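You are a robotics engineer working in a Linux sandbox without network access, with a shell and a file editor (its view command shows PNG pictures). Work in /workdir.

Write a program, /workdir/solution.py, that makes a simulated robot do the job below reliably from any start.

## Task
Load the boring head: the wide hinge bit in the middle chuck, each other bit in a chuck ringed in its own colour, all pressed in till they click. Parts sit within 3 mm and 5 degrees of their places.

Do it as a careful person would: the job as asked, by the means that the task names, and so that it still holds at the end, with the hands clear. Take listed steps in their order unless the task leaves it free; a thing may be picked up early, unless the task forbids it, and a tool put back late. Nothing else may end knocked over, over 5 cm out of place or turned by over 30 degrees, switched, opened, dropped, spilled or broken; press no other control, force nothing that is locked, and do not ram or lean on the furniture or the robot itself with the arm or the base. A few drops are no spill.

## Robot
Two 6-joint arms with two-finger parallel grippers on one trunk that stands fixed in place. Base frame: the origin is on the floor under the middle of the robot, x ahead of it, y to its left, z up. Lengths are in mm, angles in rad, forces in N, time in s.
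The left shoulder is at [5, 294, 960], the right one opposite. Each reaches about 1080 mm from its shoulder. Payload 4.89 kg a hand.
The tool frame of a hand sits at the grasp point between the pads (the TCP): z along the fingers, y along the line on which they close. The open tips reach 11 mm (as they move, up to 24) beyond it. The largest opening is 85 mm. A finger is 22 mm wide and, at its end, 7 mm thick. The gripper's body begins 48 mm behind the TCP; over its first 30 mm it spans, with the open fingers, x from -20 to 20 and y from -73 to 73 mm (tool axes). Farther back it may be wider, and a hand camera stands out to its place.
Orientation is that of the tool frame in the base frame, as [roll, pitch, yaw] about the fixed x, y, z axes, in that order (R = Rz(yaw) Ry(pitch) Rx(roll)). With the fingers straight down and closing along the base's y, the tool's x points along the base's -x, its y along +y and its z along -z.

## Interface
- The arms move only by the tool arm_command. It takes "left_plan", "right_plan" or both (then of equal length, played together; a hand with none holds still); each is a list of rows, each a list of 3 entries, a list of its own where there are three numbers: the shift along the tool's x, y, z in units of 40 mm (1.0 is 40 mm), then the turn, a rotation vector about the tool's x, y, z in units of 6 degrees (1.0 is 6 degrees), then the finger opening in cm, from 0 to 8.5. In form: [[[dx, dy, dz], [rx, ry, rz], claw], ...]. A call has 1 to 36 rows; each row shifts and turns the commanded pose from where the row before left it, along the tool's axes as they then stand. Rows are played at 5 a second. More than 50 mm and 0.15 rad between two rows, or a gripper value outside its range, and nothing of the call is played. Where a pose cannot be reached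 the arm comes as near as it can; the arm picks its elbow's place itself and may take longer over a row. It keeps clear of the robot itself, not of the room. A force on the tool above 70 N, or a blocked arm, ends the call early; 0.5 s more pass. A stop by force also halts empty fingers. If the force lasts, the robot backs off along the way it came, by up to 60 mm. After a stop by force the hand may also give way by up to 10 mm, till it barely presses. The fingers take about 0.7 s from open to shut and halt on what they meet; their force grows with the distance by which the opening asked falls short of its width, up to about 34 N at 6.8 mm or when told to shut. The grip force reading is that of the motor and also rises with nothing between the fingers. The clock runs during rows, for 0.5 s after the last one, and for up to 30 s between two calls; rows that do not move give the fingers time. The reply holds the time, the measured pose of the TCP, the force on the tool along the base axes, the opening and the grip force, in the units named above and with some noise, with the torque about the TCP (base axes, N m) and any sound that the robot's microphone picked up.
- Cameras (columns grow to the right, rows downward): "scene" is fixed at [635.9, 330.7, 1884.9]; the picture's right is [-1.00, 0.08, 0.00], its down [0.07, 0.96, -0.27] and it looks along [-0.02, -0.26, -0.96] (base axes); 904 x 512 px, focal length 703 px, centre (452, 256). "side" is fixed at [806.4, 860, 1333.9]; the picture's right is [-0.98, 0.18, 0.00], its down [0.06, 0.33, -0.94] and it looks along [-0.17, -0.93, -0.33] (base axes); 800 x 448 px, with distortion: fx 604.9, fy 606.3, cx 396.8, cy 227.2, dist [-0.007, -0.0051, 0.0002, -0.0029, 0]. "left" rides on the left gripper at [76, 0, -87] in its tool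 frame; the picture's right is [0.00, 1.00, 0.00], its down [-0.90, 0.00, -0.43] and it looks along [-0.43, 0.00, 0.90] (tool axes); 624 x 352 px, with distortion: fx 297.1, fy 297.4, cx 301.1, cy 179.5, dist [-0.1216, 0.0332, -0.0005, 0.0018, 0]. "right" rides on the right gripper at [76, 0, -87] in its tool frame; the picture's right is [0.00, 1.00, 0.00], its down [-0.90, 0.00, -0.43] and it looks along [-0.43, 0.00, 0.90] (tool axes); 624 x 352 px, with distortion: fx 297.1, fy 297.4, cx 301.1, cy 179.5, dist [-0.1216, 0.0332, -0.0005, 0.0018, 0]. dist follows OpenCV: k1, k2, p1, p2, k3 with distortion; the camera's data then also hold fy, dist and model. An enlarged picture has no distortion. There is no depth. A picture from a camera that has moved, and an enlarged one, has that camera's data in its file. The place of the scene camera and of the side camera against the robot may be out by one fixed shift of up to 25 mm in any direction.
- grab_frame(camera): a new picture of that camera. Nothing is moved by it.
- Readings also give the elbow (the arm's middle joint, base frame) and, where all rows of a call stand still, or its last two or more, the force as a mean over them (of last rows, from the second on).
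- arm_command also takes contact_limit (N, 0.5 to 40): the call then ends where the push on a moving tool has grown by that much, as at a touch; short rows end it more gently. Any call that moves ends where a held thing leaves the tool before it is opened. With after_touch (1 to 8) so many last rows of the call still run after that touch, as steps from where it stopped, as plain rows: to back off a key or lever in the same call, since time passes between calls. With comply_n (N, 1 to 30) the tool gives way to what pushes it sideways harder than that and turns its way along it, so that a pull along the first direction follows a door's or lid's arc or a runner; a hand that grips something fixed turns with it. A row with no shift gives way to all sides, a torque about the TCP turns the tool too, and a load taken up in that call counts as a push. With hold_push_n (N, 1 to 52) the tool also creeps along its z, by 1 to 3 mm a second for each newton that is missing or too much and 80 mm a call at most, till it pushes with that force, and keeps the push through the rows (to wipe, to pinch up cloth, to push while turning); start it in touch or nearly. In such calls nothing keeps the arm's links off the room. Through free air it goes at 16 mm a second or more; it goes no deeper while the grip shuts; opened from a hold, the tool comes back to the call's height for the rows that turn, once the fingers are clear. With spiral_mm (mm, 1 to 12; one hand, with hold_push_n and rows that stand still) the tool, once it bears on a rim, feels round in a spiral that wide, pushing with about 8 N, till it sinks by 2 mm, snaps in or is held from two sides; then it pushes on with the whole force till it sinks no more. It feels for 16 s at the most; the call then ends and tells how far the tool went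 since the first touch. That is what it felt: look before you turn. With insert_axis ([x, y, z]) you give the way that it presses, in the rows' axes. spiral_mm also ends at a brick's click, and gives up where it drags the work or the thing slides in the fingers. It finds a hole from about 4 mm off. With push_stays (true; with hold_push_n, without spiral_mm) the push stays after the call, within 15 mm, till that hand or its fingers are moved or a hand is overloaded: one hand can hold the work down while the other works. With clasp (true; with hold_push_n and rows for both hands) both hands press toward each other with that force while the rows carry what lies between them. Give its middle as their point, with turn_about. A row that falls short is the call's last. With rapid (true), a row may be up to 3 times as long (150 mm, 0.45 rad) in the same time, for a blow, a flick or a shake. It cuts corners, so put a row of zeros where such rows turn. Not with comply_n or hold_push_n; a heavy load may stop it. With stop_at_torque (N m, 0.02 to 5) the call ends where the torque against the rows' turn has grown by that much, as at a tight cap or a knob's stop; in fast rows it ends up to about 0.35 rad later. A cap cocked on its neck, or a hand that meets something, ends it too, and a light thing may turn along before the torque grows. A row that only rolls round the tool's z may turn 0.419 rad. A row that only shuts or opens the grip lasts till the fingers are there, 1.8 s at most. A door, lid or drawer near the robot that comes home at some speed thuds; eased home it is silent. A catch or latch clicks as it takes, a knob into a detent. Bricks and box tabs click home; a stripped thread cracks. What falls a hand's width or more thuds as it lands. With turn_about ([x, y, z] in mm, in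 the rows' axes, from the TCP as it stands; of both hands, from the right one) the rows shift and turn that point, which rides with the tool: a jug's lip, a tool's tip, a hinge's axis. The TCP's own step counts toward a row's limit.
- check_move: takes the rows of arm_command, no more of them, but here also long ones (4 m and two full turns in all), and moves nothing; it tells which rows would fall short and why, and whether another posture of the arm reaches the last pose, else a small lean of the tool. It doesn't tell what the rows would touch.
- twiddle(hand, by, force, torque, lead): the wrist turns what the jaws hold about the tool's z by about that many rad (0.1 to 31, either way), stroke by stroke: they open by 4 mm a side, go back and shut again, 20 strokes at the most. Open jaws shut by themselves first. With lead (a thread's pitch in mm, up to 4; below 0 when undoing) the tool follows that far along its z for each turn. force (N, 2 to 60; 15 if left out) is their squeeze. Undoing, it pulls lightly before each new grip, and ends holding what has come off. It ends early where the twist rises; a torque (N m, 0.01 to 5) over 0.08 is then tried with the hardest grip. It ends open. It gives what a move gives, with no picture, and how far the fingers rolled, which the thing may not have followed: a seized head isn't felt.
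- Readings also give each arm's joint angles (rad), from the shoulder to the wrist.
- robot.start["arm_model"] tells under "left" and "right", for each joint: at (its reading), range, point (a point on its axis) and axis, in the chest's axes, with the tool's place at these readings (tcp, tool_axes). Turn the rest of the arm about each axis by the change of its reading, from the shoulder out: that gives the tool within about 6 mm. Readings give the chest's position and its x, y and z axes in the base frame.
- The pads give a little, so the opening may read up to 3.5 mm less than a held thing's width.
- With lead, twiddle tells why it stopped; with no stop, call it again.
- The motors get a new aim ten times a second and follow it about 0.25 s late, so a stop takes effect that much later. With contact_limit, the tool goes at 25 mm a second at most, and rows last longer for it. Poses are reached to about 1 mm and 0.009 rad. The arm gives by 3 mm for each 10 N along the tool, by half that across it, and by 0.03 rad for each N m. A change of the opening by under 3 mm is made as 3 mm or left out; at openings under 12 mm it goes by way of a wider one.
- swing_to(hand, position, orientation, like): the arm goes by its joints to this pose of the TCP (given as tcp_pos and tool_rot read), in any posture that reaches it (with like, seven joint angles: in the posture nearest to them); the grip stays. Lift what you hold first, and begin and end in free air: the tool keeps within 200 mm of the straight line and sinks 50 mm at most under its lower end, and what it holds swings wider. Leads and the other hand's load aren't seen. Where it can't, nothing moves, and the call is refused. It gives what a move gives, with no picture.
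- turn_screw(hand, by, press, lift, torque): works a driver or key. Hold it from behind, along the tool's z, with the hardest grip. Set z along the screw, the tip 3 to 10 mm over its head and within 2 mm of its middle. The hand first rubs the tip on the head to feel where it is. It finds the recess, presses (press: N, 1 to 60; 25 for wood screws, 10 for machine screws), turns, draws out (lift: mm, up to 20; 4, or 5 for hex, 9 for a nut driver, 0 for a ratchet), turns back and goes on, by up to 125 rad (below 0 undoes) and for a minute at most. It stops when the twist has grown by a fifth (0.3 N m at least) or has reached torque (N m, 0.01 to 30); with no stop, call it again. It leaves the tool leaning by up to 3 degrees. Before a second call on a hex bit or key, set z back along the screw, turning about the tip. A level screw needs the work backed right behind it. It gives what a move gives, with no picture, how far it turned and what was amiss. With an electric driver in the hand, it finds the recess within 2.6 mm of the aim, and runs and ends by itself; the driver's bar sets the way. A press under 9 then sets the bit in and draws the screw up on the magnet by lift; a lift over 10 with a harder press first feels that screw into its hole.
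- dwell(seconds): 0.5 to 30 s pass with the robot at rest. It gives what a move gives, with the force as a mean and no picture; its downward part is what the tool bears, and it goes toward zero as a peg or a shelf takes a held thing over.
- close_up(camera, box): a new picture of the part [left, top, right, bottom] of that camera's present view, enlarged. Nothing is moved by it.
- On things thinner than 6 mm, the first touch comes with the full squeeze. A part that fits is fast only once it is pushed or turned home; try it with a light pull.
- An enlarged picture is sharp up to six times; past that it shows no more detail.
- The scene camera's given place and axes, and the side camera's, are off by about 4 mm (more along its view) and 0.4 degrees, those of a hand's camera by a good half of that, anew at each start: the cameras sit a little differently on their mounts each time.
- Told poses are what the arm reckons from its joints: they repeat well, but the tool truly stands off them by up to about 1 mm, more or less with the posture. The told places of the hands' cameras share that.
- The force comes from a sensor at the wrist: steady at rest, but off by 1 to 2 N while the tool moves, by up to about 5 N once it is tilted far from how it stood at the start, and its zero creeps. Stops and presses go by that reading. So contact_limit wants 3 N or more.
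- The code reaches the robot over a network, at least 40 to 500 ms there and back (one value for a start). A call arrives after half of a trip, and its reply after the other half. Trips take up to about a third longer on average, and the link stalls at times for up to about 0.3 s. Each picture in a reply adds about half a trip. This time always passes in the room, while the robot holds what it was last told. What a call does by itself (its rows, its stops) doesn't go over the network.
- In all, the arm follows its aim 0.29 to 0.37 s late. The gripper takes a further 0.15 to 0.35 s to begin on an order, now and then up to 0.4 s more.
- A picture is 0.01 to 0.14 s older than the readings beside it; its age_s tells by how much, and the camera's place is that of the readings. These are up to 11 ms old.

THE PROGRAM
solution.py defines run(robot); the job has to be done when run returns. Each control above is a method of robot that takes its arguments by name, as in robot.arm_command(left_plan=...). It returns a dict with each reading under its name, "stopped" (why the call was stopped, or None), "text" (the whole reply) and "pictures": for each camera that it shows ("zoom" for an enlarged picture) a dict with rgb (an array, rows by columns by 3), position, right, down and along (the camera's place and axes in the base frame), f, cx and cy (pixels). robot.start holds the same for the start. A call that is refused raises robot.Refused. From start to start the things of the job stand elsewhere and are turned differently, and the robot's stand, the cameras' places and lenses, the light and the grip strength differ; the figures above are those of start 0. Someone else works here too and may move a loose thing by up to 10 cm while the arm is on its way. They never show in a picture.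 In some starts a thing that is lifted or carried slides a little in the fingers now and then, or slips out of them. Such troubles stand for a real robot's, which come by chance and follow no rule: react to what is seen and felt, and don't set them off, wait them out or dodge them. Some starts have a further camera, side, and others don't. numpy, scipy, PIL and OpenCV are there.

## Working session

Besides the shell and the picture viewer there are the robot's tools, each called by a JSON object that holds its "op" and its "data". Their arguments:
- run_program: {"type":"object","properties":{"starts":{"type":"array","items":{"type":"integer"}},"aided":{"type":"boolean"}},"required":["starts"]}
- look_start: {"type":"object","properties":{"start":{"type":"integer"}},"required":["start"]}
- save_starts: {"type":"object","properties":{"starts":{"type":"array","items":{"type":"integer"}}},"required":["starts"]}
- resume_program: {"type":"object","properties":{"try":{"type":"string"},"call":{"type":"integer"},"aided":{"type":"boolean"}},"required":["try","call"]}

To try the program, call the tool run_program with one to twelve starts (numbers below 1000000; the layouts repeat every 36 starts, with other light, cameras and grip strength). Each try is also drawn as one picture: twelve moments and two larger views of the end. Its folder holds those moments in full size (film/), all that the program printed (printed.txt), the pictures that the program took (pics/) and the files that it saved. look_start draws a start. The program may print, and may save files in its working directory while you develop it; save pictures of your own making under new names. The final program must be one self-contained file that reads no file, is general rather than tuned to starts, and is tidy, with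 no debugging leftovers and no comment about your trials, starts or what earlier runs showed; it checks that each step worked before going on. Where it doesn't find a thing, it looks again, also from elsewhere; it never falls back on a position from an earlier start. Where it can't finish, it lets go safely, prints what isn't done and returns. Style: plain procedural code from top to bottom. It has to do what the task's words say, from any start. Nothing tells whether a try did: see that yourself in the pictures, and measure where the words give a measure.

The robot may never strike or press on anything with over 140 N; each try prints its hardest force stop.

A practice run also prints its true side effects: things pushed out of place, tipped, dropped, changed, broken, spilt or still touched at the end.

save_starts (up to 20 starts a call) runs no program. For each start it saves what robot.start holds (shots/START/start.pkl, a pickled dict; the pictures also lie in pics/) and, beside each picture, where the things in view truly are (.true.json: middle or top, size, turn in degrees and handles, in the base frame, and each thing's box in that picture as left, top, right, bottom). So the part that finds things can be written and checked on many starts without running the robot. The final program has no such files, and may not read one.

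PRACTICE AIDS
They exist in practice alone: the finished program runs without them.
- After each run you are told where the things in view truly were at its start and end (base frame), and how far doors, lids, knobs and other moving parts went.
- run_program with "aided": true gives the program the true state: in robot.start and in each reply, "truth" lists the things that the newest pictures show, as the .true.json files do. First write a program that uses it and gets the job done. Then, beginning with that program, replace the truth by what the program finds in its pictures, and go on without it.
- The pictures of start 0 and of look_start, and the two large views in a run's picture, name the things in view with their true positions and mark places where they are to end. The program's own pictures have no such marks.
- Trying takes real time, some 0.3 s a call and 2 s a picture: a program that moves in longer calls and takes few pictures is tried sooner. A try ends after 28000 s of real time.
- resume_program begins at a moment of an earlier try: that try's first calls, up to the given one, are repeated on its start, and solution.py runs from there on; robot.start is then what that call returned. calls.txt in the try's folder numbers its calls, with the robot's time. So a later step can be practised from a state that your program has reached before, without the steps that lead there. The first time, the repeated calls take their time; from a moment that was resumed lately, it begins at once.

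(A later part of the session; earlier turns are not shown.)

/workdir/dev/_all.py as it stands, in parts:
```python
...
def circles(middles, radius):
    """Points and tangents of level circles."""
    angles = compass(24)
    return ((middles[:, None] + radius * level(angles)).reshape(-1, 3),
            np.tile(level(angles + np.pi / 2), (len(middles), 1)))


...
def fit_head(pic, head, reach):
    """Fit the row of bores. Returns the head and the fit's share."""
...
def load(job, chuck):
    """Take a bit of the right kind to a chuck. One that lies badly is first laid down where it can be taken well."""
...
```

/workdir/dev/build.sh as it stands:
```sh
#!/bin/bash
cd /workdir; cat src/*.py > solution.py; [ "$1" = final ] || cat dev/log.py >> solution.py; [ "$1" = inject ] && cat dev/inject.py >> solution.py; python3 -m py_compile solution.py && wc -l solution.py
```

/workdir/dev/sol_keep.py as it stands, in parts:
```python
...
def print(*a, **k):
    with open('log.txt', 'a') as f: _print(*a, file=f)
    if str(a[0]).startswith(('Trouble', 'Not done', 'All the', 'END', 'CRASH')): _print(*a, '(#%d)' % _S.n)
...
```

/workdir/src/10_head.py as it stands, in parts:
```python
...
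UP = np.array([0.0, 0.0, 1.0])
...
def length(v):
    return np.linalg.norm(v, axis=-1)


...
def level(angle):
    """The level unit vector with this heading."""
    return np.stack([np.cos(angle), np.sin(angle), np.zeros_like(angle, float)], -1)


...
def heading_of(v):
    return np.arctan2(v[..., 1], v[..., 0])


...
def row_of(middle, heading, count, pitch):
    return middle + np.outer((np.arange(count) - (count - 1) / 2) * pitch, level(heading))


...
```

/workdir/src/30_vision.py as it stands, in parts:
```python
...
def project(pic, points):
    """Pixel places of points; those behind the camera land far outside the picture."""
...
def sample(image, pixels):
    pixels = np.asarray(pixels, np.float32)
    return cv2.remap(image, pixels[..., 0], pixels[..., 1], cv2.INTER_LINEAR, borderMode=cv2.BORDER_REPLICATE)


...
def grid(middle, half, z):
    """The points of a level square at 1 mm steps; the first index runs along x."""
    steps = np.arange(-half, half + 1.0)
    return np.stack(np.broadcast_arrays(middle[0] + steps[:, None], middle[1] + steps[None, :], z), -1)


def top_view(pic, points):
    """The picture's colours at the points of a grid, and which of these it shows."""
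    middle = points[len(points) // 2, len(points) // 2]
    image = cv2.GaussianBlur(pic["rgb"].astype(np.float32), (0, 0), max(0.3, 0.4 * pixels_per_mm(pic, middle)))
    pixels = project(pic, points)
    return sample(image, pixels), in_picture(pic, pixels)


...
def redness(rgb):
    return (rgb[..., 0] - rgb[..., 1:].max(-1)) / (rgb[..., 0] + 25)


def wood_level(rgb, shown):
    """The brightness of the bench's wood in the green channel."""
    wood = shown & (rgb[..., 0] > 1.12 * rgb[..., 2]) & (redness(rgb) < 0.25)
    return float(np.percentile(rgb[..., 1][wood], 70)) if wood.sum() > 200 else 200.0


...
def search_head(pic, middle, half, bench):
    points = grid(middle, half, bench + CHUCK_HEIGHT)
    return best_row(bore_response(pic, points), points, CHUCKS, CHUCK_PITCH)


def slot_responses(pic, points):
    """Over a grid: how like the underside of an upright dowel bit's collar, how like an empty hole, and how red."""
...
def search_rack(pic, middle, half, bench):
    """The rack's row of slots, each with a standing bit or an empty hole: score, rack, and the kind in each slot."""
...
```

```bash
cd /workdir && python3 - <<'E'
import glob,re
rows=[]
for f in sorted(glob.glob('runs/0[23]*_start*/log.txt')):
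    L=open(f).read().split('\n')
    lastfit=None
    for i,l in enumerate(L):
        if re.match(r'\s+fit #\d+ hinge',l): lastfit=l
        m=re.match(r'\s+#(\d+) t\d+ (\w) rows 8 at \[(.*?)\] (az\S+) .* w (4\d\.\d)/0 contact_limit',l)
        if m:
            n=re.search(r'w ([\d.]+)/',L[i+1]).group(1)
            rows.append((f.split('/')[1],m.group(1),m.group(2),float(m.group(3).split()[2]),m.group(4),m.group(5),n))
for r in rows:
    if r[0][:3] in('023','030','031','039'): print(*r)
E
```

```text
023_start100 174 r 927.9 az93/t40 49.2 33.6
023_start101 177 r 928.0 az2/t39 49.1 33.9
023_start102 183 l 926.1 az56/t40 48.8 34.8
023_start103 183 l 930.0 az-97/t29 48.9 33.5
023_start104 172 l 927.5 az-99/t40 49.3 34.7
023_start105 172 r 925.3 az-22/t50 49.0 33.8
023_start106 185 l 927.1 az-55/t35 49.3 33.6
023_start107 171 r 928.8 az100/t40 48.8 33.7
023_start108 229 l 929.7 az3/t30 48.8 0.0
023_start108 244 l 931.6 az-70/t20 43.2 33.6
023_start110 167 l 929.9 az-29/t30 49.2 34.7
023_start111 180 r 925.4 az-0/t49 48.8 34.0
030_start109 178 l 927.0 az-55/t36 49.1 34.8
030_start112 172 l 928.6 az-87/t40 48.6 34.3
030_start113 259 l 928.3 az-80/t40 49.1 34.0
030_start114 167 l 932.1 az-115/t20 49.2 34.0
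030_start115 173 l 931.0 az101/t19 49.3 34.8
030_start116 183 l 928.6 az-99/t39 48.8 34.1
030_start117 172 l 926.9 az59/t40 48.7 33.5
030_start118 164 l 928.7 az-127/t30 49.3 34.3
030_start269 197 l 929.2 az74/t30 49.2 34.5
030_start286 169 l 926.2 az-55/t35 43.7 33.6
030_start295 216 l 929.8 az113/t19 48.8 34.7
030_start44 170 l 927.0 az-100/t40 49.7 33.7
031_start119 179 l 928.9 az-100/t39 48.8 33.9
031_start120 182 l 931.3 az-89/t21 48.9 34.3
031_start121 178 r 928.3 az40/t39 43.3 35.0
031_start122 160 r 926.4 az-6/t50 43.7 33.6
031_start123 161 l 928.3 az-59/t39 49.7 34.5
031_start124 386 l 927.0 az-67/t40 48.7 34.4
031_start125 208 l 928.4 az70/t21 49.6 34.4
031_start126 170 l 928.8 az4/t30 49.7 34.8
031_start127 174 l 927.9 az-94/t40 43.3 33.8
031_start128 177 l 927.9 az38/t40 49.3 34.1
031_start129 166 l 929.8 az-10/t10 48.7 34.9
031_start129 176 l 928.1 az-37/t40 49.6 33.6
031_start130 177 r 929.1 az-58/t40 48.7 33.6
039_start131 174 r 929.2 az-2/t40 48.7 34.8
039_start132 174 l 927.9 az-79/t40 49.1 34.0
039_start133 192 l 928.4 az-87/t40 49.1 34.9
039_start135 175 l 928.2 az-78/t40 49.6 33.7
039_start136 176 l 928.5 az-79/t40 48.8 0.0
039_start136 225 l 929.5 az-63/t30 48.8 34.7
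039_start137 190 r 928.2 az11/t39 48.8 0.0
039_start137 215 l 927.9 az-118/t31 42.9 34.6
039_start138 174 l 929.5 az-71/t39 49.2 34.0
039_start139 172 l 928.1 az-101/t40 49.1 33.9
039_start140 173 l 927.5 az-79/t39 49.7 34.0
039_start141 184 r 929.0 az-0/t40 49.2 0.0
039_start141 203 l 928.4 az76/t30 49.2 33.7
039_start142 186 l 929.3 az-83/t31 48.8 34.0
```

```bash
cd /workdir && cat > solution.py <<'E'
import cv2
def run(robot):
    def show(tag, r):
        print(tag, r['right_gripper_width'], r['right_force'], [(t['centre'], t.get('turn')) for t in r.get('truth', []) if 'hinge' in t['name']])
        cv2.imwrite(tag + '.jpg', r['pictures']['right']['rgb'][..., ::-1])
    show('a', robot.grab_frame(camera='right'))
    for i, w in enumerate((4.3, 3.8, 3.4, 2.0, 0)):
        robot.arm_command(right_plan=[[[0,0,0],[0,0,0],w]]*4)
        show('b%d' % i, robot.grab_frame(camera='right'))
E
```

```text
(no output)
```

{"op": "resume_program", "data": {"try": "039_start141", "call": 184, "aided": true}}

```text
start 141: the program crashed; ended at 389 s after 1 calls; force stops 0; side effects: none; picture: runs/040_start141/film.png
truly, at the start (base frame, mm): red dowel bit middle [797.0, 30.0, 949.0], turned -50.0 degrees; black dowel bit middle [691.0, -59.0, 949.0], turned -50.0 degrees; red dowel bit middle [761.0, 1.0, 949.0], turned -50.0 degrees; hinge bit middle [889.0, 38.0, 912.0], turned -138.0 degrees; red dowel bit middle [656.0, -88.0, 949.0], turned -50.0 degrees; black dowel bit middle [832.0, 60.0, 949.0], turned -50.0 degrees; red dowel bit middle [726.0, -29.0, 949.0], turned -50.0 degrees
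truly, at the end (base frame, mm): red dowel bit middle [682.0, -181.0, 1007.0], turned -37.0 degrees; black dowel bit middle [795.0, -68.0, 1007.0], turned -30.0 degrees; red dowel bit middle [727.0, -136.0, 1007.0], turned -56.0 degrees; hinge bit middle [859.0, 203.0, 912.0], turned -10.0 degrees; red dowel bit middle [817.0, -45.0, 1007.0], turned -49.0 degrees; black dowel bit middle [704.0, -158.0, 1007.0], turned -55.0 degrees; red dowel bit middle [772.0, -91.0, 1007.0], turned -35.0 degrees; bit block middle [763.0, -1.0, 915.0], turned -141.0 degrees; walnut peg middle [1001.0, -53.0, 905.0], turned 43.0 degrees; walnut peg middle [1025.0, -28.0, 905.0], turned 43.0 degrees; walnut peg middle [1050.0, -4.0, 905.0], turned 43.0 degrees; walnut peg middle [1075.0, 21.0, 905.0], turned 43.0 degrees; yellow parts tray middle [849.0, -184.0, 917.0], turned 45.0 degrees; bored rail middle [1124.0, -78.0, 915.0], turned -135.0 degrees; bench dog middle [858.0, -268.0, 898.0], turned -45.0 degrees
Traceback (most recent call last):
  File "solution.py", line 6, in run
    show('a', robot.grab_frame(camera='right'))
    ~~~~^^^^^^^^^^^^^^^^^^^^^^^^^^^^^^^^^^^^^^^
  File "solution.py", line 4, in show
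    print(tag, r['right_gripper_width'], r['right_force'], [(t['centre'], t.get('turn')) for t in r.get('truth', []) if 'hinge' in t['name']])
               ~^^^^^^^^^^^^^^^^^^^^^^^
KeyError: 'right_gripper_width'
```

```bash
cd /workdir && dev/build.sh final && cp -r src dev/src_v41 && cp solution.py dev/final_v41.py && grep -nE "truth|pickle|open\(|print\(" solution.py
```

```text
1390 solution.py
1375:        print("Trouble:", trouble)
1390:    print("Not done: no bit has clicked into chucks %s." % missing if missing else "All the bits have clicked in.")
```

{"op": "run_program", "data": {"starts": [143,144,145,146,147,148,149,150,151,152,153,154]}}

```text
start 143: the program ran to its end; ended at 494 s after 218 calls; force stops 0; side effects: none; picture: runs/041_start143/film.png
truly, at the start (base frame, mm): red dowel bit middle [649.0, 118.0, 949.0], turned -44.0 degrees; black dowel bit middle [552.0, 19.0, 949.0], turned -44.0 degrees; red dowel bit middle [617.0, 85.0, 949.0], turned -44.0 degrees; hinge bit middle [715.0, 64.0, 912.0], turned 47.0 degrees; red dowel bit middle [520.0, -14.0, 949.0], turned -44.0 degrees; black dowel bit middle [681.0, 151.0, 949.0], turned -44.0 degrees; red dowel bit middle [585.0, 52.0, 949.0], turned -44.0 degrees
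truly, at the end (base frame, mm): red dowel bit middle [611.0, -110.0, 1007.0], turned -47.0 degrees; black dowel bit middle [724.0, 3.0, 1007.0], turned -34.0 degrees; red dowel bit middle [656.0, -65.0, 1007.0], turned -52.0 degrees; hinge bit middle [678.0, -42.0, 1006.0], turned 157.0 degrees; red dowel bit middle [746.0, 26.0, 1007.0], turned -44.0 degrees; black dowel bit middle [633.0, -88.0, 1007.0], turned -53.0 degrees; red dowel bit middle [701.0, -20.0, 1007.0], turned -36.0 degrees
Trouble: the bit is not in the fingers
All the bits have clicked in.

start 144: the program ran to its end; ended at 410 s after 202 calls; force stops 0; side effects: none; picture: runs/041_start144/film.png
truly, at the start (base frame, mm): red dowel bit middle [830.0, 120.0, 949.0], turned -39.0 degrees; black dowel bit middle [745.0, 12.0, 949.0], turned -39.0 degrees; red dowel bit middle [802.0, 84.0, 949.0], turned -39.0 degrees; hinge bit middle [911.0, 269.0, 912.0], turned 102.0 degrees; red dowel bit middle [716.0, -24.0, 949.0], turned -39.0 degrees; black dowel bit middle [859.0, 156.0, 949.0], turned -39.0 degrees; red dowel bit middle [773.0, 48.0, 949.0], turned -39.0 degrees; bit block middle [802.0, 84.0, 915.0], turned -129.0 degrees
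truly, at the end (base frame, mm): red dowel bit middle [788.0, -75.0, 1007.0], turned -5.0 degrees; black dowel bit middle [901.0, 39.0, 1007.0], turned -4.0 degrees; red dowel bit middle [833.0, -29.0, 1007.0], turned -43.0 degrees; hinge bit middle [855.0, -7.0, 1006.0], turned 180.0 degrees; red dowel bit middle [924.0, 61.0, 1007.0], turned -29.0 degrees; black dowel bit middle [810.0, -52.0, 1007.0], turned 30.0 degrees; red dowel bit middle [878.0, 16.0, 1007.0], turned -3.0 degrees
All the bits have clicked in.

start 145: the program ran to its end; ended at 383 s after 195 calls; force stops 0; side effects: none; picture: runs/041_start145/film.png
truly, at the start (base frame, mm): red dowel bit middle [711.0, 97.0, 949.0], turned -43.0 degrees; black dowel bit middle [617.0, -4.0, 949.0], turned -43.0 degrees; red dowel bit middle [680.0, 63.0, 949.0], turned -43.0 degrees; hinge bit middle [838.0, 87.0, 915.0], turned -52.0 degrees; red dowel bit middle [586.0, -37.0, 949.0], turned -43.0 degrees; black dowel bit middle [743.0, 131.0, 949.0], turned -43.0 degrees; red dowel bit middle [649.0, 30.0, 949.0], turned -43.0 degrees; bit block middle [680.0, 63.0, 915.0], turned -133.0 degrees; bench dog middle [790.0, -265.0, 898.0], turned -45.0 degrees
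truly, at the end (base frame, mm): red dowel bit middle [682.0, -110.0, 1007.0], turned -38.0 degrees; black dowel bit middle [795.0, 3.0, 1007.0], turned -38.0 degrees; red dowel bit middle [727.0, -65.0, 1007.0], turned -50.0 degrees; hinge bit middle [749.0, -42.0, 1006.0], turned -145.0 degrees; red dowel bit middle [817.0, 25.0, 1007.0], turned -48.0 degrees; black dowel bit middle [704.0, -88.0, 1007.0], turned -62.0 degrees; red dowel bit middle [772.0, -20.0, 1007.0], turned -34.0 degrees
All the bits have clicked in.

start 146: the program ran to its end; ended at 2370 s after 1131 calls; force stops 0; side effects: none; picture: runs/041_start146/film.png
truly, at the start (base frame, mm): red dowel bit middle [691.0, 67.0, 949.0], turned -45.0 degrees; black dowel bit middle [594.0, -31.0, 949.0], turned -45.0 degrees; red dowel bit middle [659.0, 34.0, 949.0], turned -45.0 degrees; hinge bit middle [856.0, 154.0, 912.0], turned -95.0 degrees; red dowel bit middle [562.0, -64.0, 949.0], turned -45.0 degrees; black dowel bit middle [723.0, 100.0, 949.0], turned -45.0 degrees; red dowel bit middle [626.0, 2.0, 949.0], turned -45.0 degrees; bit block middle [659.0, 34.0, 915.0], turned -135.0 degrees
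truly, at the end (base frame, mm): red dowel bit middle [691.0, 67.0, 949.0], turned -45.0 degrees; black dowel bit middle [594.0, -31.0, 949.0], turned -45.0 degrees; red dowel bit middle [659.0, 34.0, 949.0], turned -45.0 degrees; hinge bit middle [749.0, -42.0, 1006.0], turned 124.0 degrees; red dowel bit middle [818.0, 25.0, 1007.0], turned -49.0 degrees; black dowel bit middle [723.0, 100.0, 949.0], turned -45.0 degrees; red dowel bit middle [626.0, 2.0, 949.0], turned -45.0 degrees
Trouble: the black bit is not where it was
Trouble: the black bit is not where it was
Trouble: the black bit is not where it was
Trouble: the black bit is not where it was
Trouble: the black bit is not where it was
Trouble: the black bit is not where it was
Trouble: there is no way to take the black bit
Trouble: the black bit is not where it was
Trouble: the black bit is not where it was
Trouble: no black bit is to be seen
Trouble: the red bit is not where it was
Trouble: the red bit is not where it was
Trouble: the red bit is not where it was
Trouble: the red bit is not where it was
Trouble: the red bit is not where it was
Trouble: the red bit is not where it was
Trouble: the red bit is not where it was
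Trouble: the red bit is not where it was
Trouble: the red bit is not where it was
Trouble: the red bit is not where it was
Trouble: the red bit is not where it was
Trouble: the red bit is not where it was
Trouble: the red bit is not where it was
Trouble: the red bit is not where it was
Trouble: the red bit is not where it was
Trouble: the red bit is not where it was
Trouble: the red bit is not where it was
Trouble: the red bit is not where it was
Trouble: the red bit is not where it was
Trouble: the red bit is not where it was
Trouble: the red bit is not where it was
Trouble: the red bit is not where it was
Trouble: the red bit is not where it was
Trouble: the red bit is not where it was
Trouble: the red bit is not where it was
Trouble: the red bit is not where it was
Trouble: the red bit is not where it was
Trouble: the red bit is not where it was
Trouble: no black bit is to be seen
Trouble: no black bit is to be seen
Trouble: the red bit is not where it was
Trouble: the red bit is not where it was
Trouble: the red bit is not where it was
Trouble: the red bit is not where it was
Trouble: the red bit is not where it was
Trouble: the red bit is not where it was
Trouble: the red bit is not where it was
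Trouble: the red bit is not where it was
Trouble: the red bit is not where it was
Trouble: the red bit is not where it was
Trouble: the red bit is not where it was
Trouble: the red bit is not where it was
Trouble: the red bit is not where it was
Trouble: the red bit is not where it was
Not done: no bit has clicked into chucks [0, 1, 2, 4, 5].

start 147: the program ran to its end; ended at 425 s after 202 calls; force stops 0; side effects: none; picture: runs/041_start147/film.png
truly, at the start (base frame, mm): red dowel bit middle [711.0, 113.0, 949.0], turned -43.0 degrees; black dowel bit middle [616.0, 12.0, 949.0], turned -43.0 degrees; red dowel bit middle [679.0, 79.0, 949.0], turned -43.0 degrees; hinge bit middle [816.0, 210.0, 912.0], turned 174.0 degrees; red dowel bit middle [585.0, -22.0, 949.0], turned -43.0 degrees; black dowel bit middle [742.0, 146.0, 949.0], turned -43.0 degrees; red dowel bit middle [648.0, 45.0, 949.0], turned -43.0 degrees; bench dog middle [720.0, -265.0, 898.0], turned -45.0 degrees; bench dog middle [788.0, -197.0, 898.0], turned -45.0 degrees; yellow parts tray middle [778.0, -113.0, 917.0], turned 45.0 degrees; bit block middle [679.0, 79.0, 915.0], turned -133.0 degrees
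truly, at the end (base frame, mm): red dowel bit middle [611.0, -110.0, 1007.0], turned -37.0 degrees; black dowel bit middle [724.0, 3.0, 1007.0], turned -34.0 degrees; red dowel bit middle [656.0, -65.0, 1007.0], turned -52.0 degrees; hinge bit middle [679.0, -42.0, 1006.0], turned -146.0 degrees; red dowel bit middle [747.0, 26.0, 1007.0], turned -44.0 degrees; black dowel bit middle [633.0, -88.0, 1007.0], turned -52.0 degrees; red dowel bit middle [701.0, -20.0, 1007.0], turned -36.0 degrees
All the bits have clicked in.

start 148: the program ran to its end; ended at 412 s after 199 calls; force stops 0; side effects: none; picture: runs/041_start148/film.png
truly, at the start (base frame, mm): red dowel bit middle [708.0, 213.0, 949.0], turned -42.0 degrees; black dowel bit middle [615.0, 111.0, 949.0], turned -42.0 degrees; red dowel bit middle [677.0, 179.0, 949.0], turned -42.0 degrees; hinge bit middle [813.0, 250.0, 912.0], turned 164.0 degrees; red dowel bit middle [584.0, 77.0, 949.0], turned -42.0 degrees; black dowel bit middle [738.0, 247.0, 949.0], turned -42.0 degrees; red dowel bit middle [646.0, 145.0, 949.0], turned -42.0 degrees; bit block middle [677.0, 179.0, 915.0], turned -132.0 degrees; bench dog middle [790.0, -124.0, 898.0], turned -45.0 degrees
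truly, at the end (base frame, mm): red dowel bit middle [682.0, 31.0, 1007.0], turned 0.0 degrees; black dowel bit middle [795.0, 144.0, 1007.0], turned 11.0 degrees; red dowel bit middle [727.0, 76.0, 1007.0], turned -49.0 degrees; hinge bit middle [749.0, 99.0, 1006.0], turned -148.0 degrees; red dowel bit middle [817.0, 167.0, 1006.0], turned -32.0 degrees; black dowel bit middle [704.0, 54.0, 1007.0], turned 45.0 degrees; red dowel bit middle [772.0, 122.0, 1007.0], turned 5.0 degrees
All the bits have clicked in.

start 149: the program ran to its end; ended at 472 s after 223 calls; force stops 0; side effects: none; picture: runs/041_start149/film.png
truly, at the start (base frame, mm): red dowel bit middle [762.0, 142.0, 949.0], turned -44.0 degrees; black dowel bit middle [666.0, 42.0, 949.0], turned -44.0 degrees; red dowel bit middle [730.0, 109.0, 949.0], turned -44.0 degrees; hinge bit middle [902.0, 248.0, 912.0], turned 124.0 degrees; red dowel bit middle [634.0, 9.0, 949.0], turned -44.0 degrees; black dowel bit middle [794.0, 175.0, 949.0], turned -44.0 degrees; red dowel bit middle [698.0, 76.0, 949.0], turned -44.0 degrees
truly, at the end (base frame, mm): red dowel bit middle [752.0, -40.0, 1007.0], turned -1.0 degrees; black dowel bit middle [865.0, 74.0, 1006.0], turned -3.0 degrees; red dowel bit middle [797.0, 5.0, 1007.0], turned -47.0 degrees; hinge bit middle [820.0, 28.0, 1006.0], turned -86.0 degrees; red dowel bit middle [888.0, 96.0, 1007.0], turned -34.0 degrees; black dowel bit middle [775.0, -17.0, 1007.0], turned 45.0 degrees; red dowel bit middle [843.0, 51.0, 1007.0], turned -1.0 degrees
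Trouble: the bit is not in the fingers
All the bits have clicked in.

start 150: the program ran to its end; ended at 411 s after 197 calls; force stops 0; side effects: none; picture: runs/041_start150/film.png
truly, at the start (base frame, mm): red dowel bit middle [783.0, 111.0, 949.0], turned -55.0 degrees; black dowel bit middle [670.0, 32.0, 949.0], turned -55.0 degrees; red dowel bit middle [746.0, 84.0, 949.0], turned -55.0 degrees; hinge bit middle [855.0, 224.0, 912.0], turned 160.0 degrees; red dowel bit middle [633.0, 5.0, 949.0], turned -55.0 degrees; black dowel bit middle [821.0, 137.0, 949.0], turned -55.0 degrees; red dowel bit middle [708.0, 58.0, 949.0], turned -55.0 degrees; bench dog middle [826.0, -230.0, 898.0], turned -45.0 degrees; bit block middle [746.0, 84.0, 915.0], turned -145.0 degrees
truly, at the end (base frame, mm): red dowel bit middle [717.0, -75.0, 1007.0], turned -49.0 degrees; black dowel bit middle [830.0, 38.0, 1007.0], turned -44.0 degrees; red dowel bit middle [762.0, -30.0, 1007.0], turned -57.0 degrees; hinge bit middle [785.0, -7.0, 1006.0], turned -164.0 degrees; red dowel bit middle [853.0, 61.0, 1007.0], turned -54.0 degrees; black dowel bit middle [740.0, -52.0, 1007.0], turned -59.0 degrees; red dowel bit middle [807.0, 16.0, 1007.0], turned -44.0 degrees
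All the bits have clicked in.

start 151: the program ran to its end; ended at 439 s after 190 calls; force stops 0; side effects: none; picture: runs/041_start151/film.png
truly, at the start (base frame, mm): red dowel bit middle [813.0, 218.0, 949.0], turned -43.0 degrees; black dowel bit middle [718.0, 118.0, 949.0], turned -43.0 degrees; red dowel bit middle [781.0, 185.0, 949.0], turned -43.0 degrees; hinge bit middle [862.0, 366.0, 912.0], turned 143.0 degrees; red dowel bit middle [686.0, 85.0, 949.0], turned -43.0 degrees; black dowel bit middle [844.0, 252.0, 949.0], turned -43.0 degrees; red dowel bit middle [749.0, 151.0, 949.0], turned -43.0 degrees
truly, at the end (base frame, mm): red dowel bit middle [717.0, -4.0, 1007.0], turned -4.0 degrees; black dowel bit middle [830.0, 109.0, 1007.0], turned 7.0 degrees; red dowel bit middle [762.0, 41.0, 1007.0], turned -53.0 degrees; hinge bit middle [785.0, 64.0, 1006.0], turned -139.0 degrees; red dowel bit middle [853.0, 132.0, 1007.0], turned -35.0 degrees; black dowel bit middle [740.0, 18.0, 1007.0], turned 48.0 degrees; red dowel bit middle [808.0, 86.0, 1007.0], turned -3.0 degrees
All the bits have clicked in.

start 152: the program ran to its end; ended at 397 s after 200 calls; force stops 0; side effects: none; picture: runs/041_start152/film.png
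truly, at the start (base frame, mm): red dowel bit middle [682.0, 118.0, 949.0], turned -48.0 degrees; black dowel bit middle [579.0, 26.0, 949.0], turned -48.0 degrees; red dowel bit middle [648.0, 87.0, 949.0], turned -48.0 degrees; hinge bit middle [744.0, 227.0, 912.0], turned 124.0 degrees; red dowel bit middle [545.0, -5.0, 949.0], turned -48.0 degrees; black dowel bit middle [716.0, 149.0, 949.0], turned -48.0 degrees; red dowel bit middle [613.0, 57.0, 949.0], turned -48.0 degrees; bench dog middle [720.0, -265.0, 898.0], turned -45.0 degrees; bench dog middle [788.0, -197.0, 898.0], turned -45.0 degrees; yellow parts tray middle [778.0, -113.0, 917.0], turned 45.0 degrees; bit block middle [648.0, 87.0, 915.0], turned -138.0 degrees; brass knob middle [870.0, -240.0, 918.0], turned 161.0 degrees
truly, at the end (base frame, mm): red dowel bit middle [611.0, -110.0, 1007.0], turned -45.0 degrees; black dowel bit middle [724.0, 3.0, 1007.0], turned -46.0 degrees; red dowel bit middle [656.0, -65.0, 1007.0], turned -57.0 degrees; hinge bit middle [678.0, -43.0, 1006.0], turned -108.0 degrees; red dowel bit middle [747.0, 26.0, 1007.0], turned -52.0 degrees; black dowel bit middle [633.0, -88.0, 1007.0], turned -53.0 degrees; red dowel bit middle [701.0, -20.0, 1007.0], turned -41.0 degrees
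All the bits have clicked in.

start 153: the program ran to its end; ended at 412 s after 199 calls; force stops 0; side effects: none; picture: runs/041_start153/film.png
truly, at the start (base frame, mm): red dowel bit middle [771.0, 115.0, 949.0], turned -41.0 degrees; black dowel bit middle [681.0, 10.0, 949.0], turned -41.0 degrees; red dowel bit middle [741.0, 80.0, 949.0], turned -41.0 degrees; hinge bit middle [863.0, 208.0, 912.0], turned 147.0 degrees; red dowel bit middle [651.0, -25.0, 949.0], turned -41.0 degrees; black dowel bit middle [801.0, 150.0, 949.0], turned -41.0 degrees; red dowel bit middle [711.0, 45.0, 949.0], turned -41.0 degrees; bench dog middle [790.0, -265.0, 898.0], turned -45.0 degrees
truly, at the end (base frame, mm): red dowel bit middle [682.0, -110.0, 1007.0], turned -34.0 degrees; black dowel bit middle [795.0, 3.0, 1007.0], turned -31.0 degrees; red dowel bit middle [727.0, -65.0, 1007.0], turned -48.0 degrees; hinge bit middle [749.0, -42.0, 1006.0], turned -153.0 degrees; red dowel bit middle [817.0, 26.0, 1007.0], turned -47.0 degrees; black dowel bit middle [704.0, -88.0, 1007.0], turned -56.0 degrees; red dowel bit middle [772.0, -20.0, 1007.0], turned -31.0 degrees
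All the bits have clicked in.

start 154: the program ran to its end; ended at 411 s after 192 calls; force stops 0; side effects: none; picture: runs/041_start154/film.png
truly, at the start (base frame, mm): red dowel bit middle [667.0, 104.0, 949.0], turned -44.0 degrees; black dowel bit middle [572.0, 5.0, 949.0], turned -44.0 degrees; red dowel bit middle [635.0, 71.0, 949.0], turned -44.0 degrees; hinge bit middle [787.0, 219.0, 912.0], turned -165.0 degrees; red dowel bit middle [540.0, -28.0, 949.0], turned -44.0 degrees; black dowel bit middle [699.0, 137.0, 949.0], turned -44.0 degrees; red dowel bit middle [603.0, 38.0, 949.0], turned -44.0 degrees; bit block middle [635.0, 71.0, 915.0], turned -134.0 degrees; bench dog middle [755.0, -230.0, 898.0], turned -45.0 degrees; bench dog middle [823.0, -162.0, 898.0], turned -45.0 degrees; yellow parts tray middle [813.0, -78.0, 917.0], turned 45.0 degrees
truly, at the end (base frame, mm): red dowel bit middle [646.0, -75.0, 1007.0], turned -35.0 degrees; black dowel bit middle [759.0, 38.0, 1007.0], turned -37.0 degrees; red dowel bit middle [691.0, -30.0, 1007.0], turned -52.0 degrees; hinge bit middle [714.0, -7.0, 1006.0], turned -160.0 degrees; red dowel bit middle [782.0, 61.0, 1007.0], turned -44.0 degrees; black dowel bit middle [669.0, -52.0, 1007.0], turned -58.0 degrees; red dowel bit middle [737.0, 15.0, 1007.0], turned -37.0 degrees
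All the bits have clicked in.
```

View /workdir/runs/041_start146/film.png

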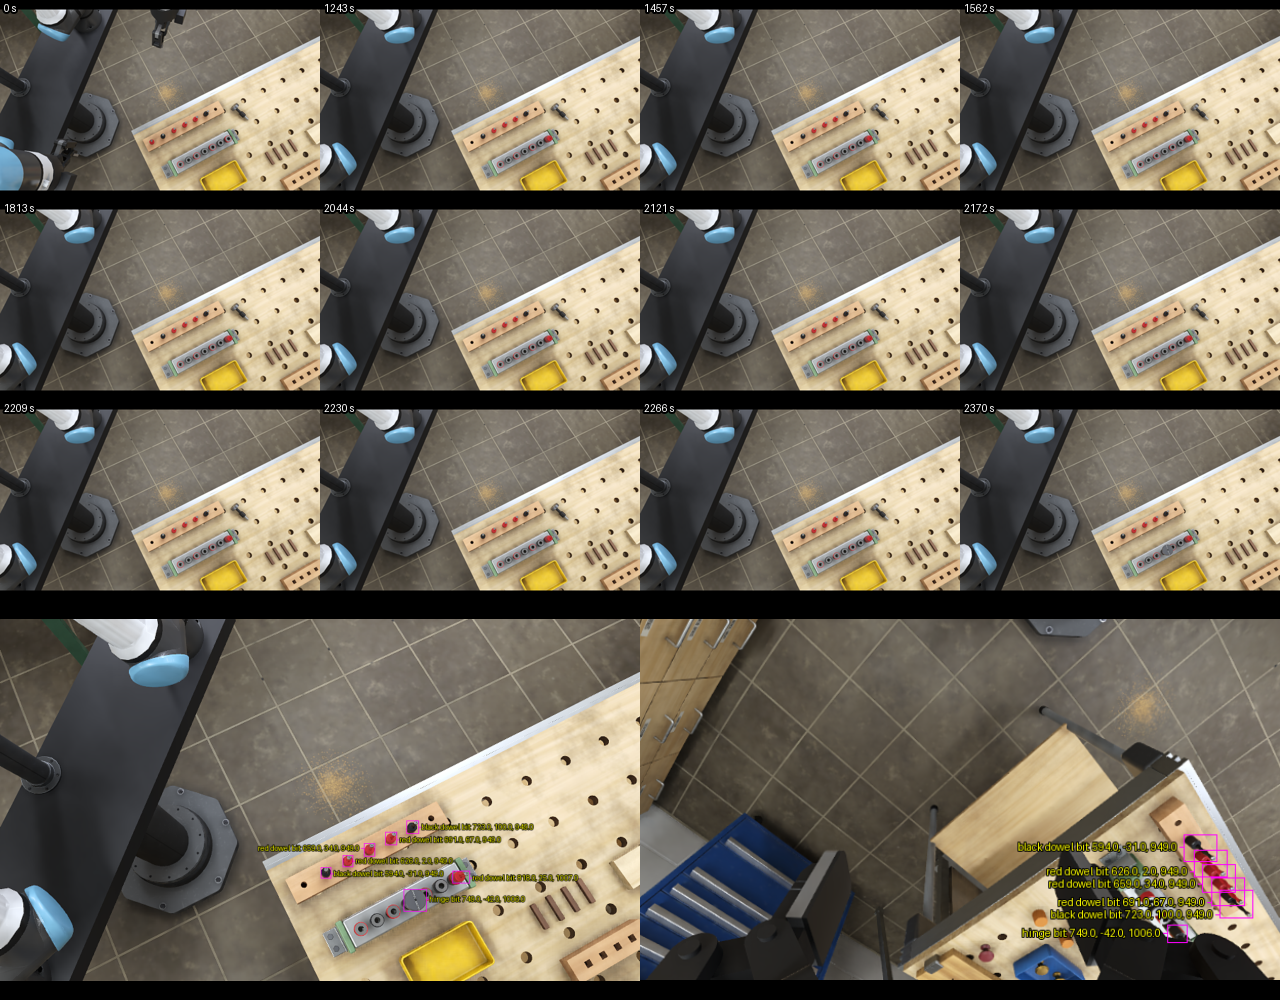

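```bash
cd /workdir && ls runs/041_start146/pics | head -60 | tr '\n' ' '; sed -n 1,60p runs/041_start146/calls.txt | grep -v arm_command | tr '\n' ';'; cat runs/041_start146/pics/$(ls runs/041_start146/pics | grep json | sed -n 10p) | head -c 900
```

```text
000_left.json 000_left.png 000_right.json 000_right.png 000_scene.json 000_scene.png 000_side.json 000_side.png 004_scene.json 004_scene.png 005_zoom.json 005_zoom.png 008_left.json 008_left.png 009_zoom.json 009_zoom.png 014_right.json 014_right.png 015_zoom.json 015_zoom.png 018_scene.json 018_scene.png 019_zoom.json 019_zoom.png 020_scene.json 020_scene.png 023_zoom.json 023_zoom.png 031_zoom.json 031_zoom.png 041_zoom.json 041_zoom.png 051_zoom.json 051_zoom.png 054_scene.json 054_scene.png 055_zoom.json 055_zoom.png 057_zoom.json 057_zoom.png 058_zoom.json 058_zoom.png 059_zoom.json 059_zoom.png 060_scene.json 060_scene.png 061_zoom.json 061_zoom.png 065_zoom.json 065_zoom.png 069_scene.json 069_scene.png 070_zoom.json 070_zoom.png 071_scene.json 071_scene.png 072_scene.json 072_scene.png 073_zoom.json 073_zoom.png 3 7.3 s grab_frame;4 9.9 s close_up;6 16.4 s grab_frame;7 16.9 s close_up;10 29.1 s grab_frame;11 29.7 s close_up;13 36.0 s grab_frame;14 38.6 s close_up;15 40.2 s grab_frame;17 46.5 s close_up;23 61.6 s close_up;31 76.6 s close_up;39 89.4 s close_up;41 96.3 s grab_frame;42 108.0 s close_up;43 109.0 s close_up;44 110.0 s close_up;45 111.0 s close_up;46 112.2 s grab_frame;47 121.0 s close_up;49 128.5 s close_up;52 137.0 s grab_frame;53 139.0 s close_up;54 140.2 s grab_frame;55 140.7 s grab_frame;56 149.8 s close_up;57 150.9 s close_up;58 152.1 s grab_frame;59 161.9 s close_up;{"position": [622.6, -84.4, 1194.2], "right": [-0.3458, 0.9383, -0.0081], "down": [0.7112, 0.2677, 0.65], "along": [0.612, 0.2191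, -0.7599], "f": 317.2, "cx": 345.3, "cy": 215.5, "age_s": 0.09}
```

```bash
cd /workdir && cat > dev/t40.py <<'E'
import json,sys,glob
exec(open('/workdir/dev/final_v41.py').read() if len(sys.argv)<2 else ''.join(open(f).read() for f in sorted(glob.glob('/workdir/src/*.py'))))
np.set_printoptions(suppress=True,precision=2,linewidth=200)
def P(n):
    f=glob.glob('/workdir/runs/041_start146/pics/%03d_*.json'%n)[0]; d=json.load(open(f))
    d={k:np.array(v) if isinstance(v,list) else v for k,v in d.items()}; d['rgb']=cv2.imread(f[:-4]+'png')[...,::-1].copy(); return d
if __name__=='__main__':
  for n,m,h in ((18,np.array([749,-42,987.]),380),(19,np.array([659,34,930.]),170),(70,np.array([659,34,930.]),170)):
    pic=P(n); s,r,k=search_rack(pic,m,h,900.); print(n,s,r,k)
    pts=grid(r[0],170,930.); b,ho,red=slot_responses(pic,pts)
    for im in (b,ho,red): print(np.array([(im*(length(pts-sl)<5)).max() for sl in row_of(*r,7,46)]))
    rgb,sh=top_view(pic,pts); print('wood',wood_level(rgb,sh))
  cv2.imwrite('/workdir/dev/m.jpg',np.vstack([P(19)['rgb'],P(57)['rgb']])[...,::-1])
E
python3 dev/t40.py
```

```text
18 0.9181303977966309 (array([634.05,   8.91, 930.  ]), np.float64(0.8028514559173916)) [None, 'red', 'red', 'red', 'red', 'red', 'red']
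[0.22 0.86 0.83 0.86 0.96 0.99 1.  ]
[0.   0.43 0.53 0.39 0.36 0.41 0.22]
[0.28 0.66 0.29 0.68 0.71 0.71 0.32]
wood 190.8792266845703
19 0.9186683297157288 (array([667.,  41., 930.]), np.float64(0.8028514559173916)) ['red', 'red', 'red', 'red', 'red', 'red', None]
[0.86 0.83 0.88 0.96 1.   1.   0.33]
[0.27 0.53 0.53 0.5  0.58 0.59 1.  ]
[0.66 0.28 0.7  0.71 0.72 0.31 0.32]
wood 191.10055541992188
70 0.9441128969192505 (array([667.,  41., 930.]), np.float64(0.8028514559173916)) [None, 'red', 'red', 'red', 'red', 'red', None]
[0.33 0.83 0.89 0.96 1.   1.   0.33]
[1.   0.55 0.52 0.53 0.6  0.6  1.  ]
[0.28 0.27 0.7  0.71 0.72 0.31 0.32]
wood 191.69032287597656
```

View /workdir/runs/041_start146/pics/019_zoom.png

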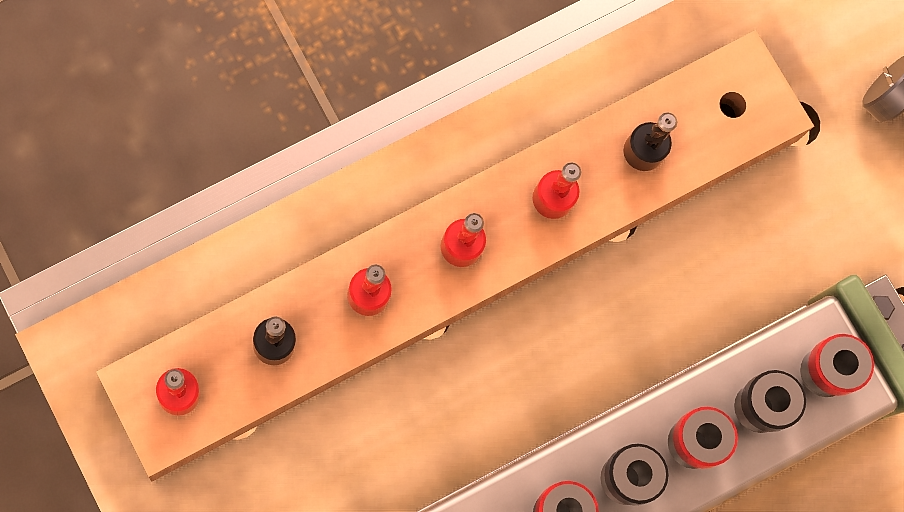

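```bash
cd /workdir && ls shots | wc -l; cat dev/t8.py | head -40; ls dev/*.py | tr '\n' ' '; ls dev/*.pkl
```

```text
136
exec(open('/workdir/dev/lib.py').read())
C=L('dev/coarse.pkl'); Hn=L('dev/hinge.pkl')
def world(s):
    h,r,off=C[s]; off=np.r_[off[:2],0]
    def far(a): return a if np.cos(a-np.pi/4)>0 else a+np.pi
    job=SimpleNamespace(bases={'left':np.array([60,420,960.]),'right':np.array([60,-420,960.])},head=(h[1]+off,far(h[2])),rack=(r[1]+off,far(r[2])),hand='right',placed={},leeway=0,blocked=[])
    job.loose=[make_bit(k,x-20*UP,UP) for k,x in zip('red black red red red black'.split(),row_of(*job.rack,7,46))]
    job.loose.append(make_bit('hinge',*Hn[s])); return job
def desc(R): return '%.0f/%.0f'%(np.degrees(heading_of(R[:,2])),np.degrees(np.arccos(-R[2,2])))
if __name__=='__main__':
  for s in range(36):
    job=world(s); t=time.time(); out=[]
    for b,c in zip(job.loose,[6,5,4,2,0,1,3]):
        pass
    for i,c in [(0,6),(1,5),(2,4),(3,2),(5,1),(4,0),(6,3)]:
        b=job.loose[i]; O=loading_options(job,b,c); p=plan_loading(job,b,O,known_solids(job,b))
        if p: out.append('%s%d %s %.1f'%(p.hand[0],p.grip.slant,desc(p.pick.pose[1]),p.merit)); job.hand=p.hand
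        else: out.append('NONE')
        if c==3: out.append('h %.0f '%np.degrees(heading_of(b.axis))+str([(o[0][0],o[1].slant) for o in O]).replace("'","").replace(', ','').replace('(','').replace(')',' '))
        st=seat_of(job,b.kind,c); b.foot,b.axis=st.foot,st.axis
    print(s,' | '.join(out),'t %.1f'%(time.time()-t),flush=True)
dev/_all.py dev/base.py dev/drops.py dev/e1.py dev/e2.py dev/e3.py dev/e4.py dev/e5.py dev/e6.py dev/final_v41.py dev/inject.py dev/lib.py dev/list.py dev/log.py dev/mont.py dev/resume.py dev/sheet2.py dev/sol_keep.py dev/stat.py dev/sub.py dev/t1.py dev/t10.py dev/t11.py dev/t12.py dev/t13.py dev/t14.py dev/t15.py dev/t16.py dev/t17.py dev/t18.py dev/t19.py dev/t2.py dev/t20.py dev/t21.py dev/t22.py dev/t23.py dev/t24.py dev/t25.py dev/t26.py dev/t27.py dev/t28.py dev/t29.py dev/t3.py dev/t30.py dev/t31.py dev/t32.py dev/t33.py dev/t34.py dev/t35.py dev/t36.py dev/t37.py dev/t4.py dev/t40.py dev/t5.py dev/t6.py dev/t7.py dev/t8.py dev/t9.py dev/coarse.pkl
dev/hinge.pkl
dev/more.pkl
```

```bash
cd /workdir && cat dev/lib.py; grep -l more.pkl dev/*.py; cat $(grep -l more.pkl dev/*.py | head -1) | head -30; ls runs/041_start143/pics | head -24 | tr '\n' ' '
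```

```text
import glob, pickle, json, time, sys
src=''.join(open(f).read() for f in sorted(glob.glob('/workdir/src/*.py')))
open('/workdir/dev/_all.py','w').write(src)
exec(compile(src,'/workdir/dev/_all.py','exec'))
np.set_printoptions(suppress=True,precision=2,linewidth=200)
L=lambda f:pickle.load(open(f,'rb'))
def truth(s):
    th={}
    for f in glob.glob(f'/workdir/shots/{s}/pics/*.true.json'):
        for t in json.load(open(f))['things']: th[(t['name'],tuple(t['centre']))]=t
    return list(th.values())
def pose_r(r,h): return np.array(r[h+'_tcp_pos'],float), Rotation.from_euler('xyz',r[h+'_tool_rot']).as_matrix()
def draw(pic,pts,col=(0,255,0),im=None,k=1):
    if im is None: im=cv2.resize(pic['rgb'],None,fx=k,fy=k,interpolation=cv2.INTER_CUBIC)
    for u in project(pic,pts):
        if np.abs(u).max()<5000: cv2.circle(im,(np.round(((u+.5)*k-.5)*16).astype(int)).tolist(),10,col,-1,cv2.LINE_AA,4)
    return im
def sheet(ims,cols,name):
    h=max(i.shape[0] for i in ims);w=max(i.shape[1] for i in ims)
    W=np.zeros((h*((len(ims)+cols-1)//cols),w*cols,3),'u1')
    for k,i in enumerate(ims): W[k//cols*h:k//cols*h+i.shape[0],k%cols*w:k%cols*w+i.shape[1]]=i
    cv2.imwrite(name,W[...,::-1],[cv2.IMWRITE_JPEG_QUALITY,92])
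def label(im,t): 
    im=np.ascontiguousarray(im); cv2.putText(im,t,(3,14),0,.5,(255,0,255),1,cv2.LINE_AA); return im
def P(run,n):
    p=L(glob.glob(f'/workdir/runs/{run:03d}_*/p{n:03d}.pkl')[0]); p['rgb']=cv2.imdecode(p['rgb'],1); return p
dev/t28.py
dev/t29.py
dev/t30.py
dev/t32.py
__name__='x'; exec(open('/workdir/dev/t8.py').read())
def one(s):
    st=L(f'shots/{s}/start.pkl'); pic=st['pictures']['scene']; T=truth(s)
    sc,*head=search_head(pic,np.array([750.,0,0]),400,900.)
    D=sorted([t for t in T if 'dowel' in t['name']],key=lambda t:t['centre'][0]+t['centre'][1])
    H=[t for t in T if 'hinge' in t['name']]
    return s,sc,head,D,H,[t for t in T if 'bit' not in t['name']]
from multiprocessing import Pool
sys.modules['__main__'].one=one; one.__module__='__main__'
with Pool(2) as p: R=p.map(one,[106,109]+list(range(200,298)))
pickle.dump(R,open('dev/more.pkl','wb'))
000_left.json 000_left.png 000_right.json 000_right.png 000_scene.json 000_scene.png 000_side.json 000_side.png 004_scene.json 004_scene.png 005_zoom.json 005_zoom.png 008_left.json 008_left.png 009_zoom.json 009_zoom.png 014_right.json 014_right.png 015_zoom.json 015_zoom.png 018_scene.json 018_scene.png 019_zoom.json 019_zoom.png 
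```

```bash
cd /workdir && cat > dev/t41.py <<'E'
__name__='x'; exec(open('/workdir/dev/lib.py').read())
def PJ(f):
    d=json.load(open(f)); d={k:np.array(v) if isinstance(v,list) and k!='dist' else v for k,v in d.items()}
    d['rgb']=cv2.imread(f[:-4]+'png')[...,::-1].copy(); return d
def cols(pic,head):
    ch=row_of(*head,7,32); im=np.float32(pic['rgb'])
    face=np.median(sample(im,project(pic,np.vstack([circles(ch,r)[0] for r in (6.5,7.5,8.5)])[None]))[0],0)
    rgb,sh=top_view(pic,grid(head[0],140,900.)); w=rgb[sh&(rgb[...,0]>1.12*rgb[...,2])&(rgb[...,1]>100)]
    rr=[]
    for c in ch:
        facing=heading_of(pic['position']-c)+np.radians(np.arange(-80,81,10.0))
        rr.append(np.percentile(redness(sample(im,project(pic,np.vstack([c+11.5*level(facing)-d*UP for d in (3,5,7)])[None]))),70))
    return face,np.median(w,0),np.array(rr)
def one(d):
    out={}
    z=sorted(glob.glob(d+'/pics/*_zoom.json'))[:4]; sc=PJ(sorted(glob.glob(d+'/pics/*_scene.json'))[1])
    s,*h=search_head(sc,np.array([750.,0,0]),400,900.)
    for name,f in zip(('scene','left','right'),z):
        pic=PJ(f); s,*g=search_head(pic,h[0],150,900.); g,sh=fit_head(pic,g,5); out[name]=cols(pic,g)+(sh,f,g)
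    return d,out
from multiprocessing import Pool
sys.modules['__main__'].one=one; one.__module__='__main__'
D=sorted(sum([glob.glob('runs/%s_start*'%r) for r in ('023','030','031','039','041')],[]))
with Pool(2) as p: R=p.map(one,D)
pickle.dump(R,open('dev/cast.pkl','wb'))
E
time python3 dev/t41.py; python3 - <<'E'
import pickle,numpy as np
np.set_printoptions(suppress=True,precision=2,linewidth=200)
R=pickle.load(open('/workdir/dev/cast.pkl','rb'))
for cam in ('scene','left','right'):
    F=np.array([o[cam][0] for d,o in R]); W=np.array([o[cam][1] for d,o in R]); rr=np.array([o[cam][2] for d,o in R])
    q=[0,5,25,50,75,95,100]
    print(cam,'share min',min(o[cam][3] for d,o in R))
    print(' face G',np.percentile(F[:,1],q)); print(' face R/G',np.percentile(F[:,0]/F[:,1],q)); print(' face B/G',np.percentile(F[:,2]/F[:,1],q))
    print(' wood G',np.percentile(W[:,1],q)); print(' wood R/G',np.percentile(W[:,0]/W[:,1],q)); print(' wood B/G',np.percentile(W[:,2]/W[:,1],q))
    N=W/F; print(' wood/face R/G',np.percentile(N[:,0]/N[:,1],q)); print(' wood/face B/G',np.percentile(N[:,2]/N[:,1],q))
    print(' red rings',np.percentile(rr[:,[0,2,4,6]],q),' black',np.percentile(rr[:,[1,5]],q))
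    for i in np.argsort(-F[:,0]/F[:,1])[:3]: print('  ',R[i][0],F[i],W[i])
    for i in np.argsort(F[:,0]/F[:,1])[:2]: print('  ',R[i][0],F[i],W[i])
E
```

```text
scene share min 0.26895507978908667
 face G [ 88.83 103.49 113.34 124.08 135.56 165.57 221.33]
 face R/G [0.89 0.93 0.98 0.99 1.01 1.06 1.3 ]
 face B/G [0.86 0.89 0.94 0.97 1.   1.03 1.07]
 wood G [115.56 118.93 130.9  142.09 151.42 159.2  193.38]
 wood R/G [1.08 1.1  1.14 1.17 1.21 1.27 1.42]
 wood B/G [0.61 0.63 0.66 0.69 0.73 0.78 0.81]
 wood/face R/G [1.09 1.12 1.16 1.18 1.21 1.26 1.27]
 wood/face B/G [0.62 0.64 0.68 0.71 0.76 0.79 0.86]
 red rings [0.07 0.47 0.54 0.57 0.6  0.64 0.7 ]  black [-0.09 -0.06  0.    0.03  0.04  0.08  0.23]
   runs/041_start146 [162.55 125.21 107.74] [202.02 142.65 105.75]
   runs/030_start44 [105.06  97.24  85.44] [150.94 125.85  88.2 ]
   runs/031_start130 [163.7  153.76 146.53] [166.66 131.14  87.94]
   runs/030_start109 [120.51 135.56 136.25] [153.25 142.27  99.61]
   runs/023_start109 [120.51 135.56 136.25] [153.26 142.26  99.61]
left share min 0.913883348992457
 face G [ 82.69  89.98 100.8  111.58 121.83 143.21 150.36]
 face R/G [0.95 0.97 0.99 1.01 1.03 1.07 1.11]
 face B/G [0.84 0.87 0.91 0.94 0.96 1.01 1.03]
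 wood G [126.76 130.91 138.54 146.41 154.49 176.28 191.35]
 wood R/G [1.12 1.13 1.16 1.18 1.2  1.25 1.27]
 wood B/G [0.32 0.5  0.59 0.63 0.65 0.68 0.69]
 wood/face R/G [1.08 1.1  1.15 1.16 1.19 1.23 1.25]
 wood/face B/G [0.34 0.51 0.62 0.66 0.69 0.74 0.81]
 red rings [0.61 0.63 0.64 0.65 0.67 0.68 0.7 ]  black [-0.05 -0.    0.03  0.05  0.07  0.11  0.14]
   runs/023_start101 [91.72 82.69 69.31] [174.06 136.56  50.06]
   runs/041_start153 [127.7  116.98 109.96] [183.43 144.31  94.58]
   runs/030_start44 [103.81  96.28  84.04] [166.7  138.25  90.27]
   runs/041_start144 [113.81 119.77 114.45] [171.65 152.33  57.48]
   runs/031_start128 [117.02 122.81 123.2 ] [180.32 159.49 109.55]
right share min 0.7471724815529315
 face G [118.8  125.43 149.98 179.32 212.2  229.42 240.94]
 face R/G [0.86 0.9  0.96 0.99 1.01 1.04 1.09]
 face B/G [0.89 0.93 0.97 0.99 1.02 1.05 1.12]
 wood G [122.56 130.7  141.04 149.33 157.21 169.34 179.71]
 wood R/G [1.05 1.12 1.16 1.18 1.22 1.25 1.32]
 wood B/G [0.52 0.61 0.64 0.65 0.67 0.7  0.72]
 wood/face R/G [1.14 1.17 1.19 1.2  1.23 1.25 1.27]
 wood/face B/G [0.5  0.61 0.65 0.66 0.68 0.71 0.72]
 red rings [0.42 0.49 0.54 0.57 0.59 0.62 0.66]  black [-0.13 -0.04  0.02  0.05  0.08  0.12  0.17]
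   runs/039_start141 [226.71 207.67 184.72] [211.31 160.19  99.82]
   runs/039_start131 [158.53 148.99 142.  ] [167.81 130.56  90.16]
   runs/039_start133 [205.66 196.65 193.4 ] [198.89 164.22 114.04]
   runs/023_start103 [180.24 209.9  218.51] [156.17 147.42  97.88]
   runs/041_start152 [181.35 204.45 205.91] [178.23 169.07 107.69]
real	1m44.514s
user	3m14.770s
sys	0m3.901s
```

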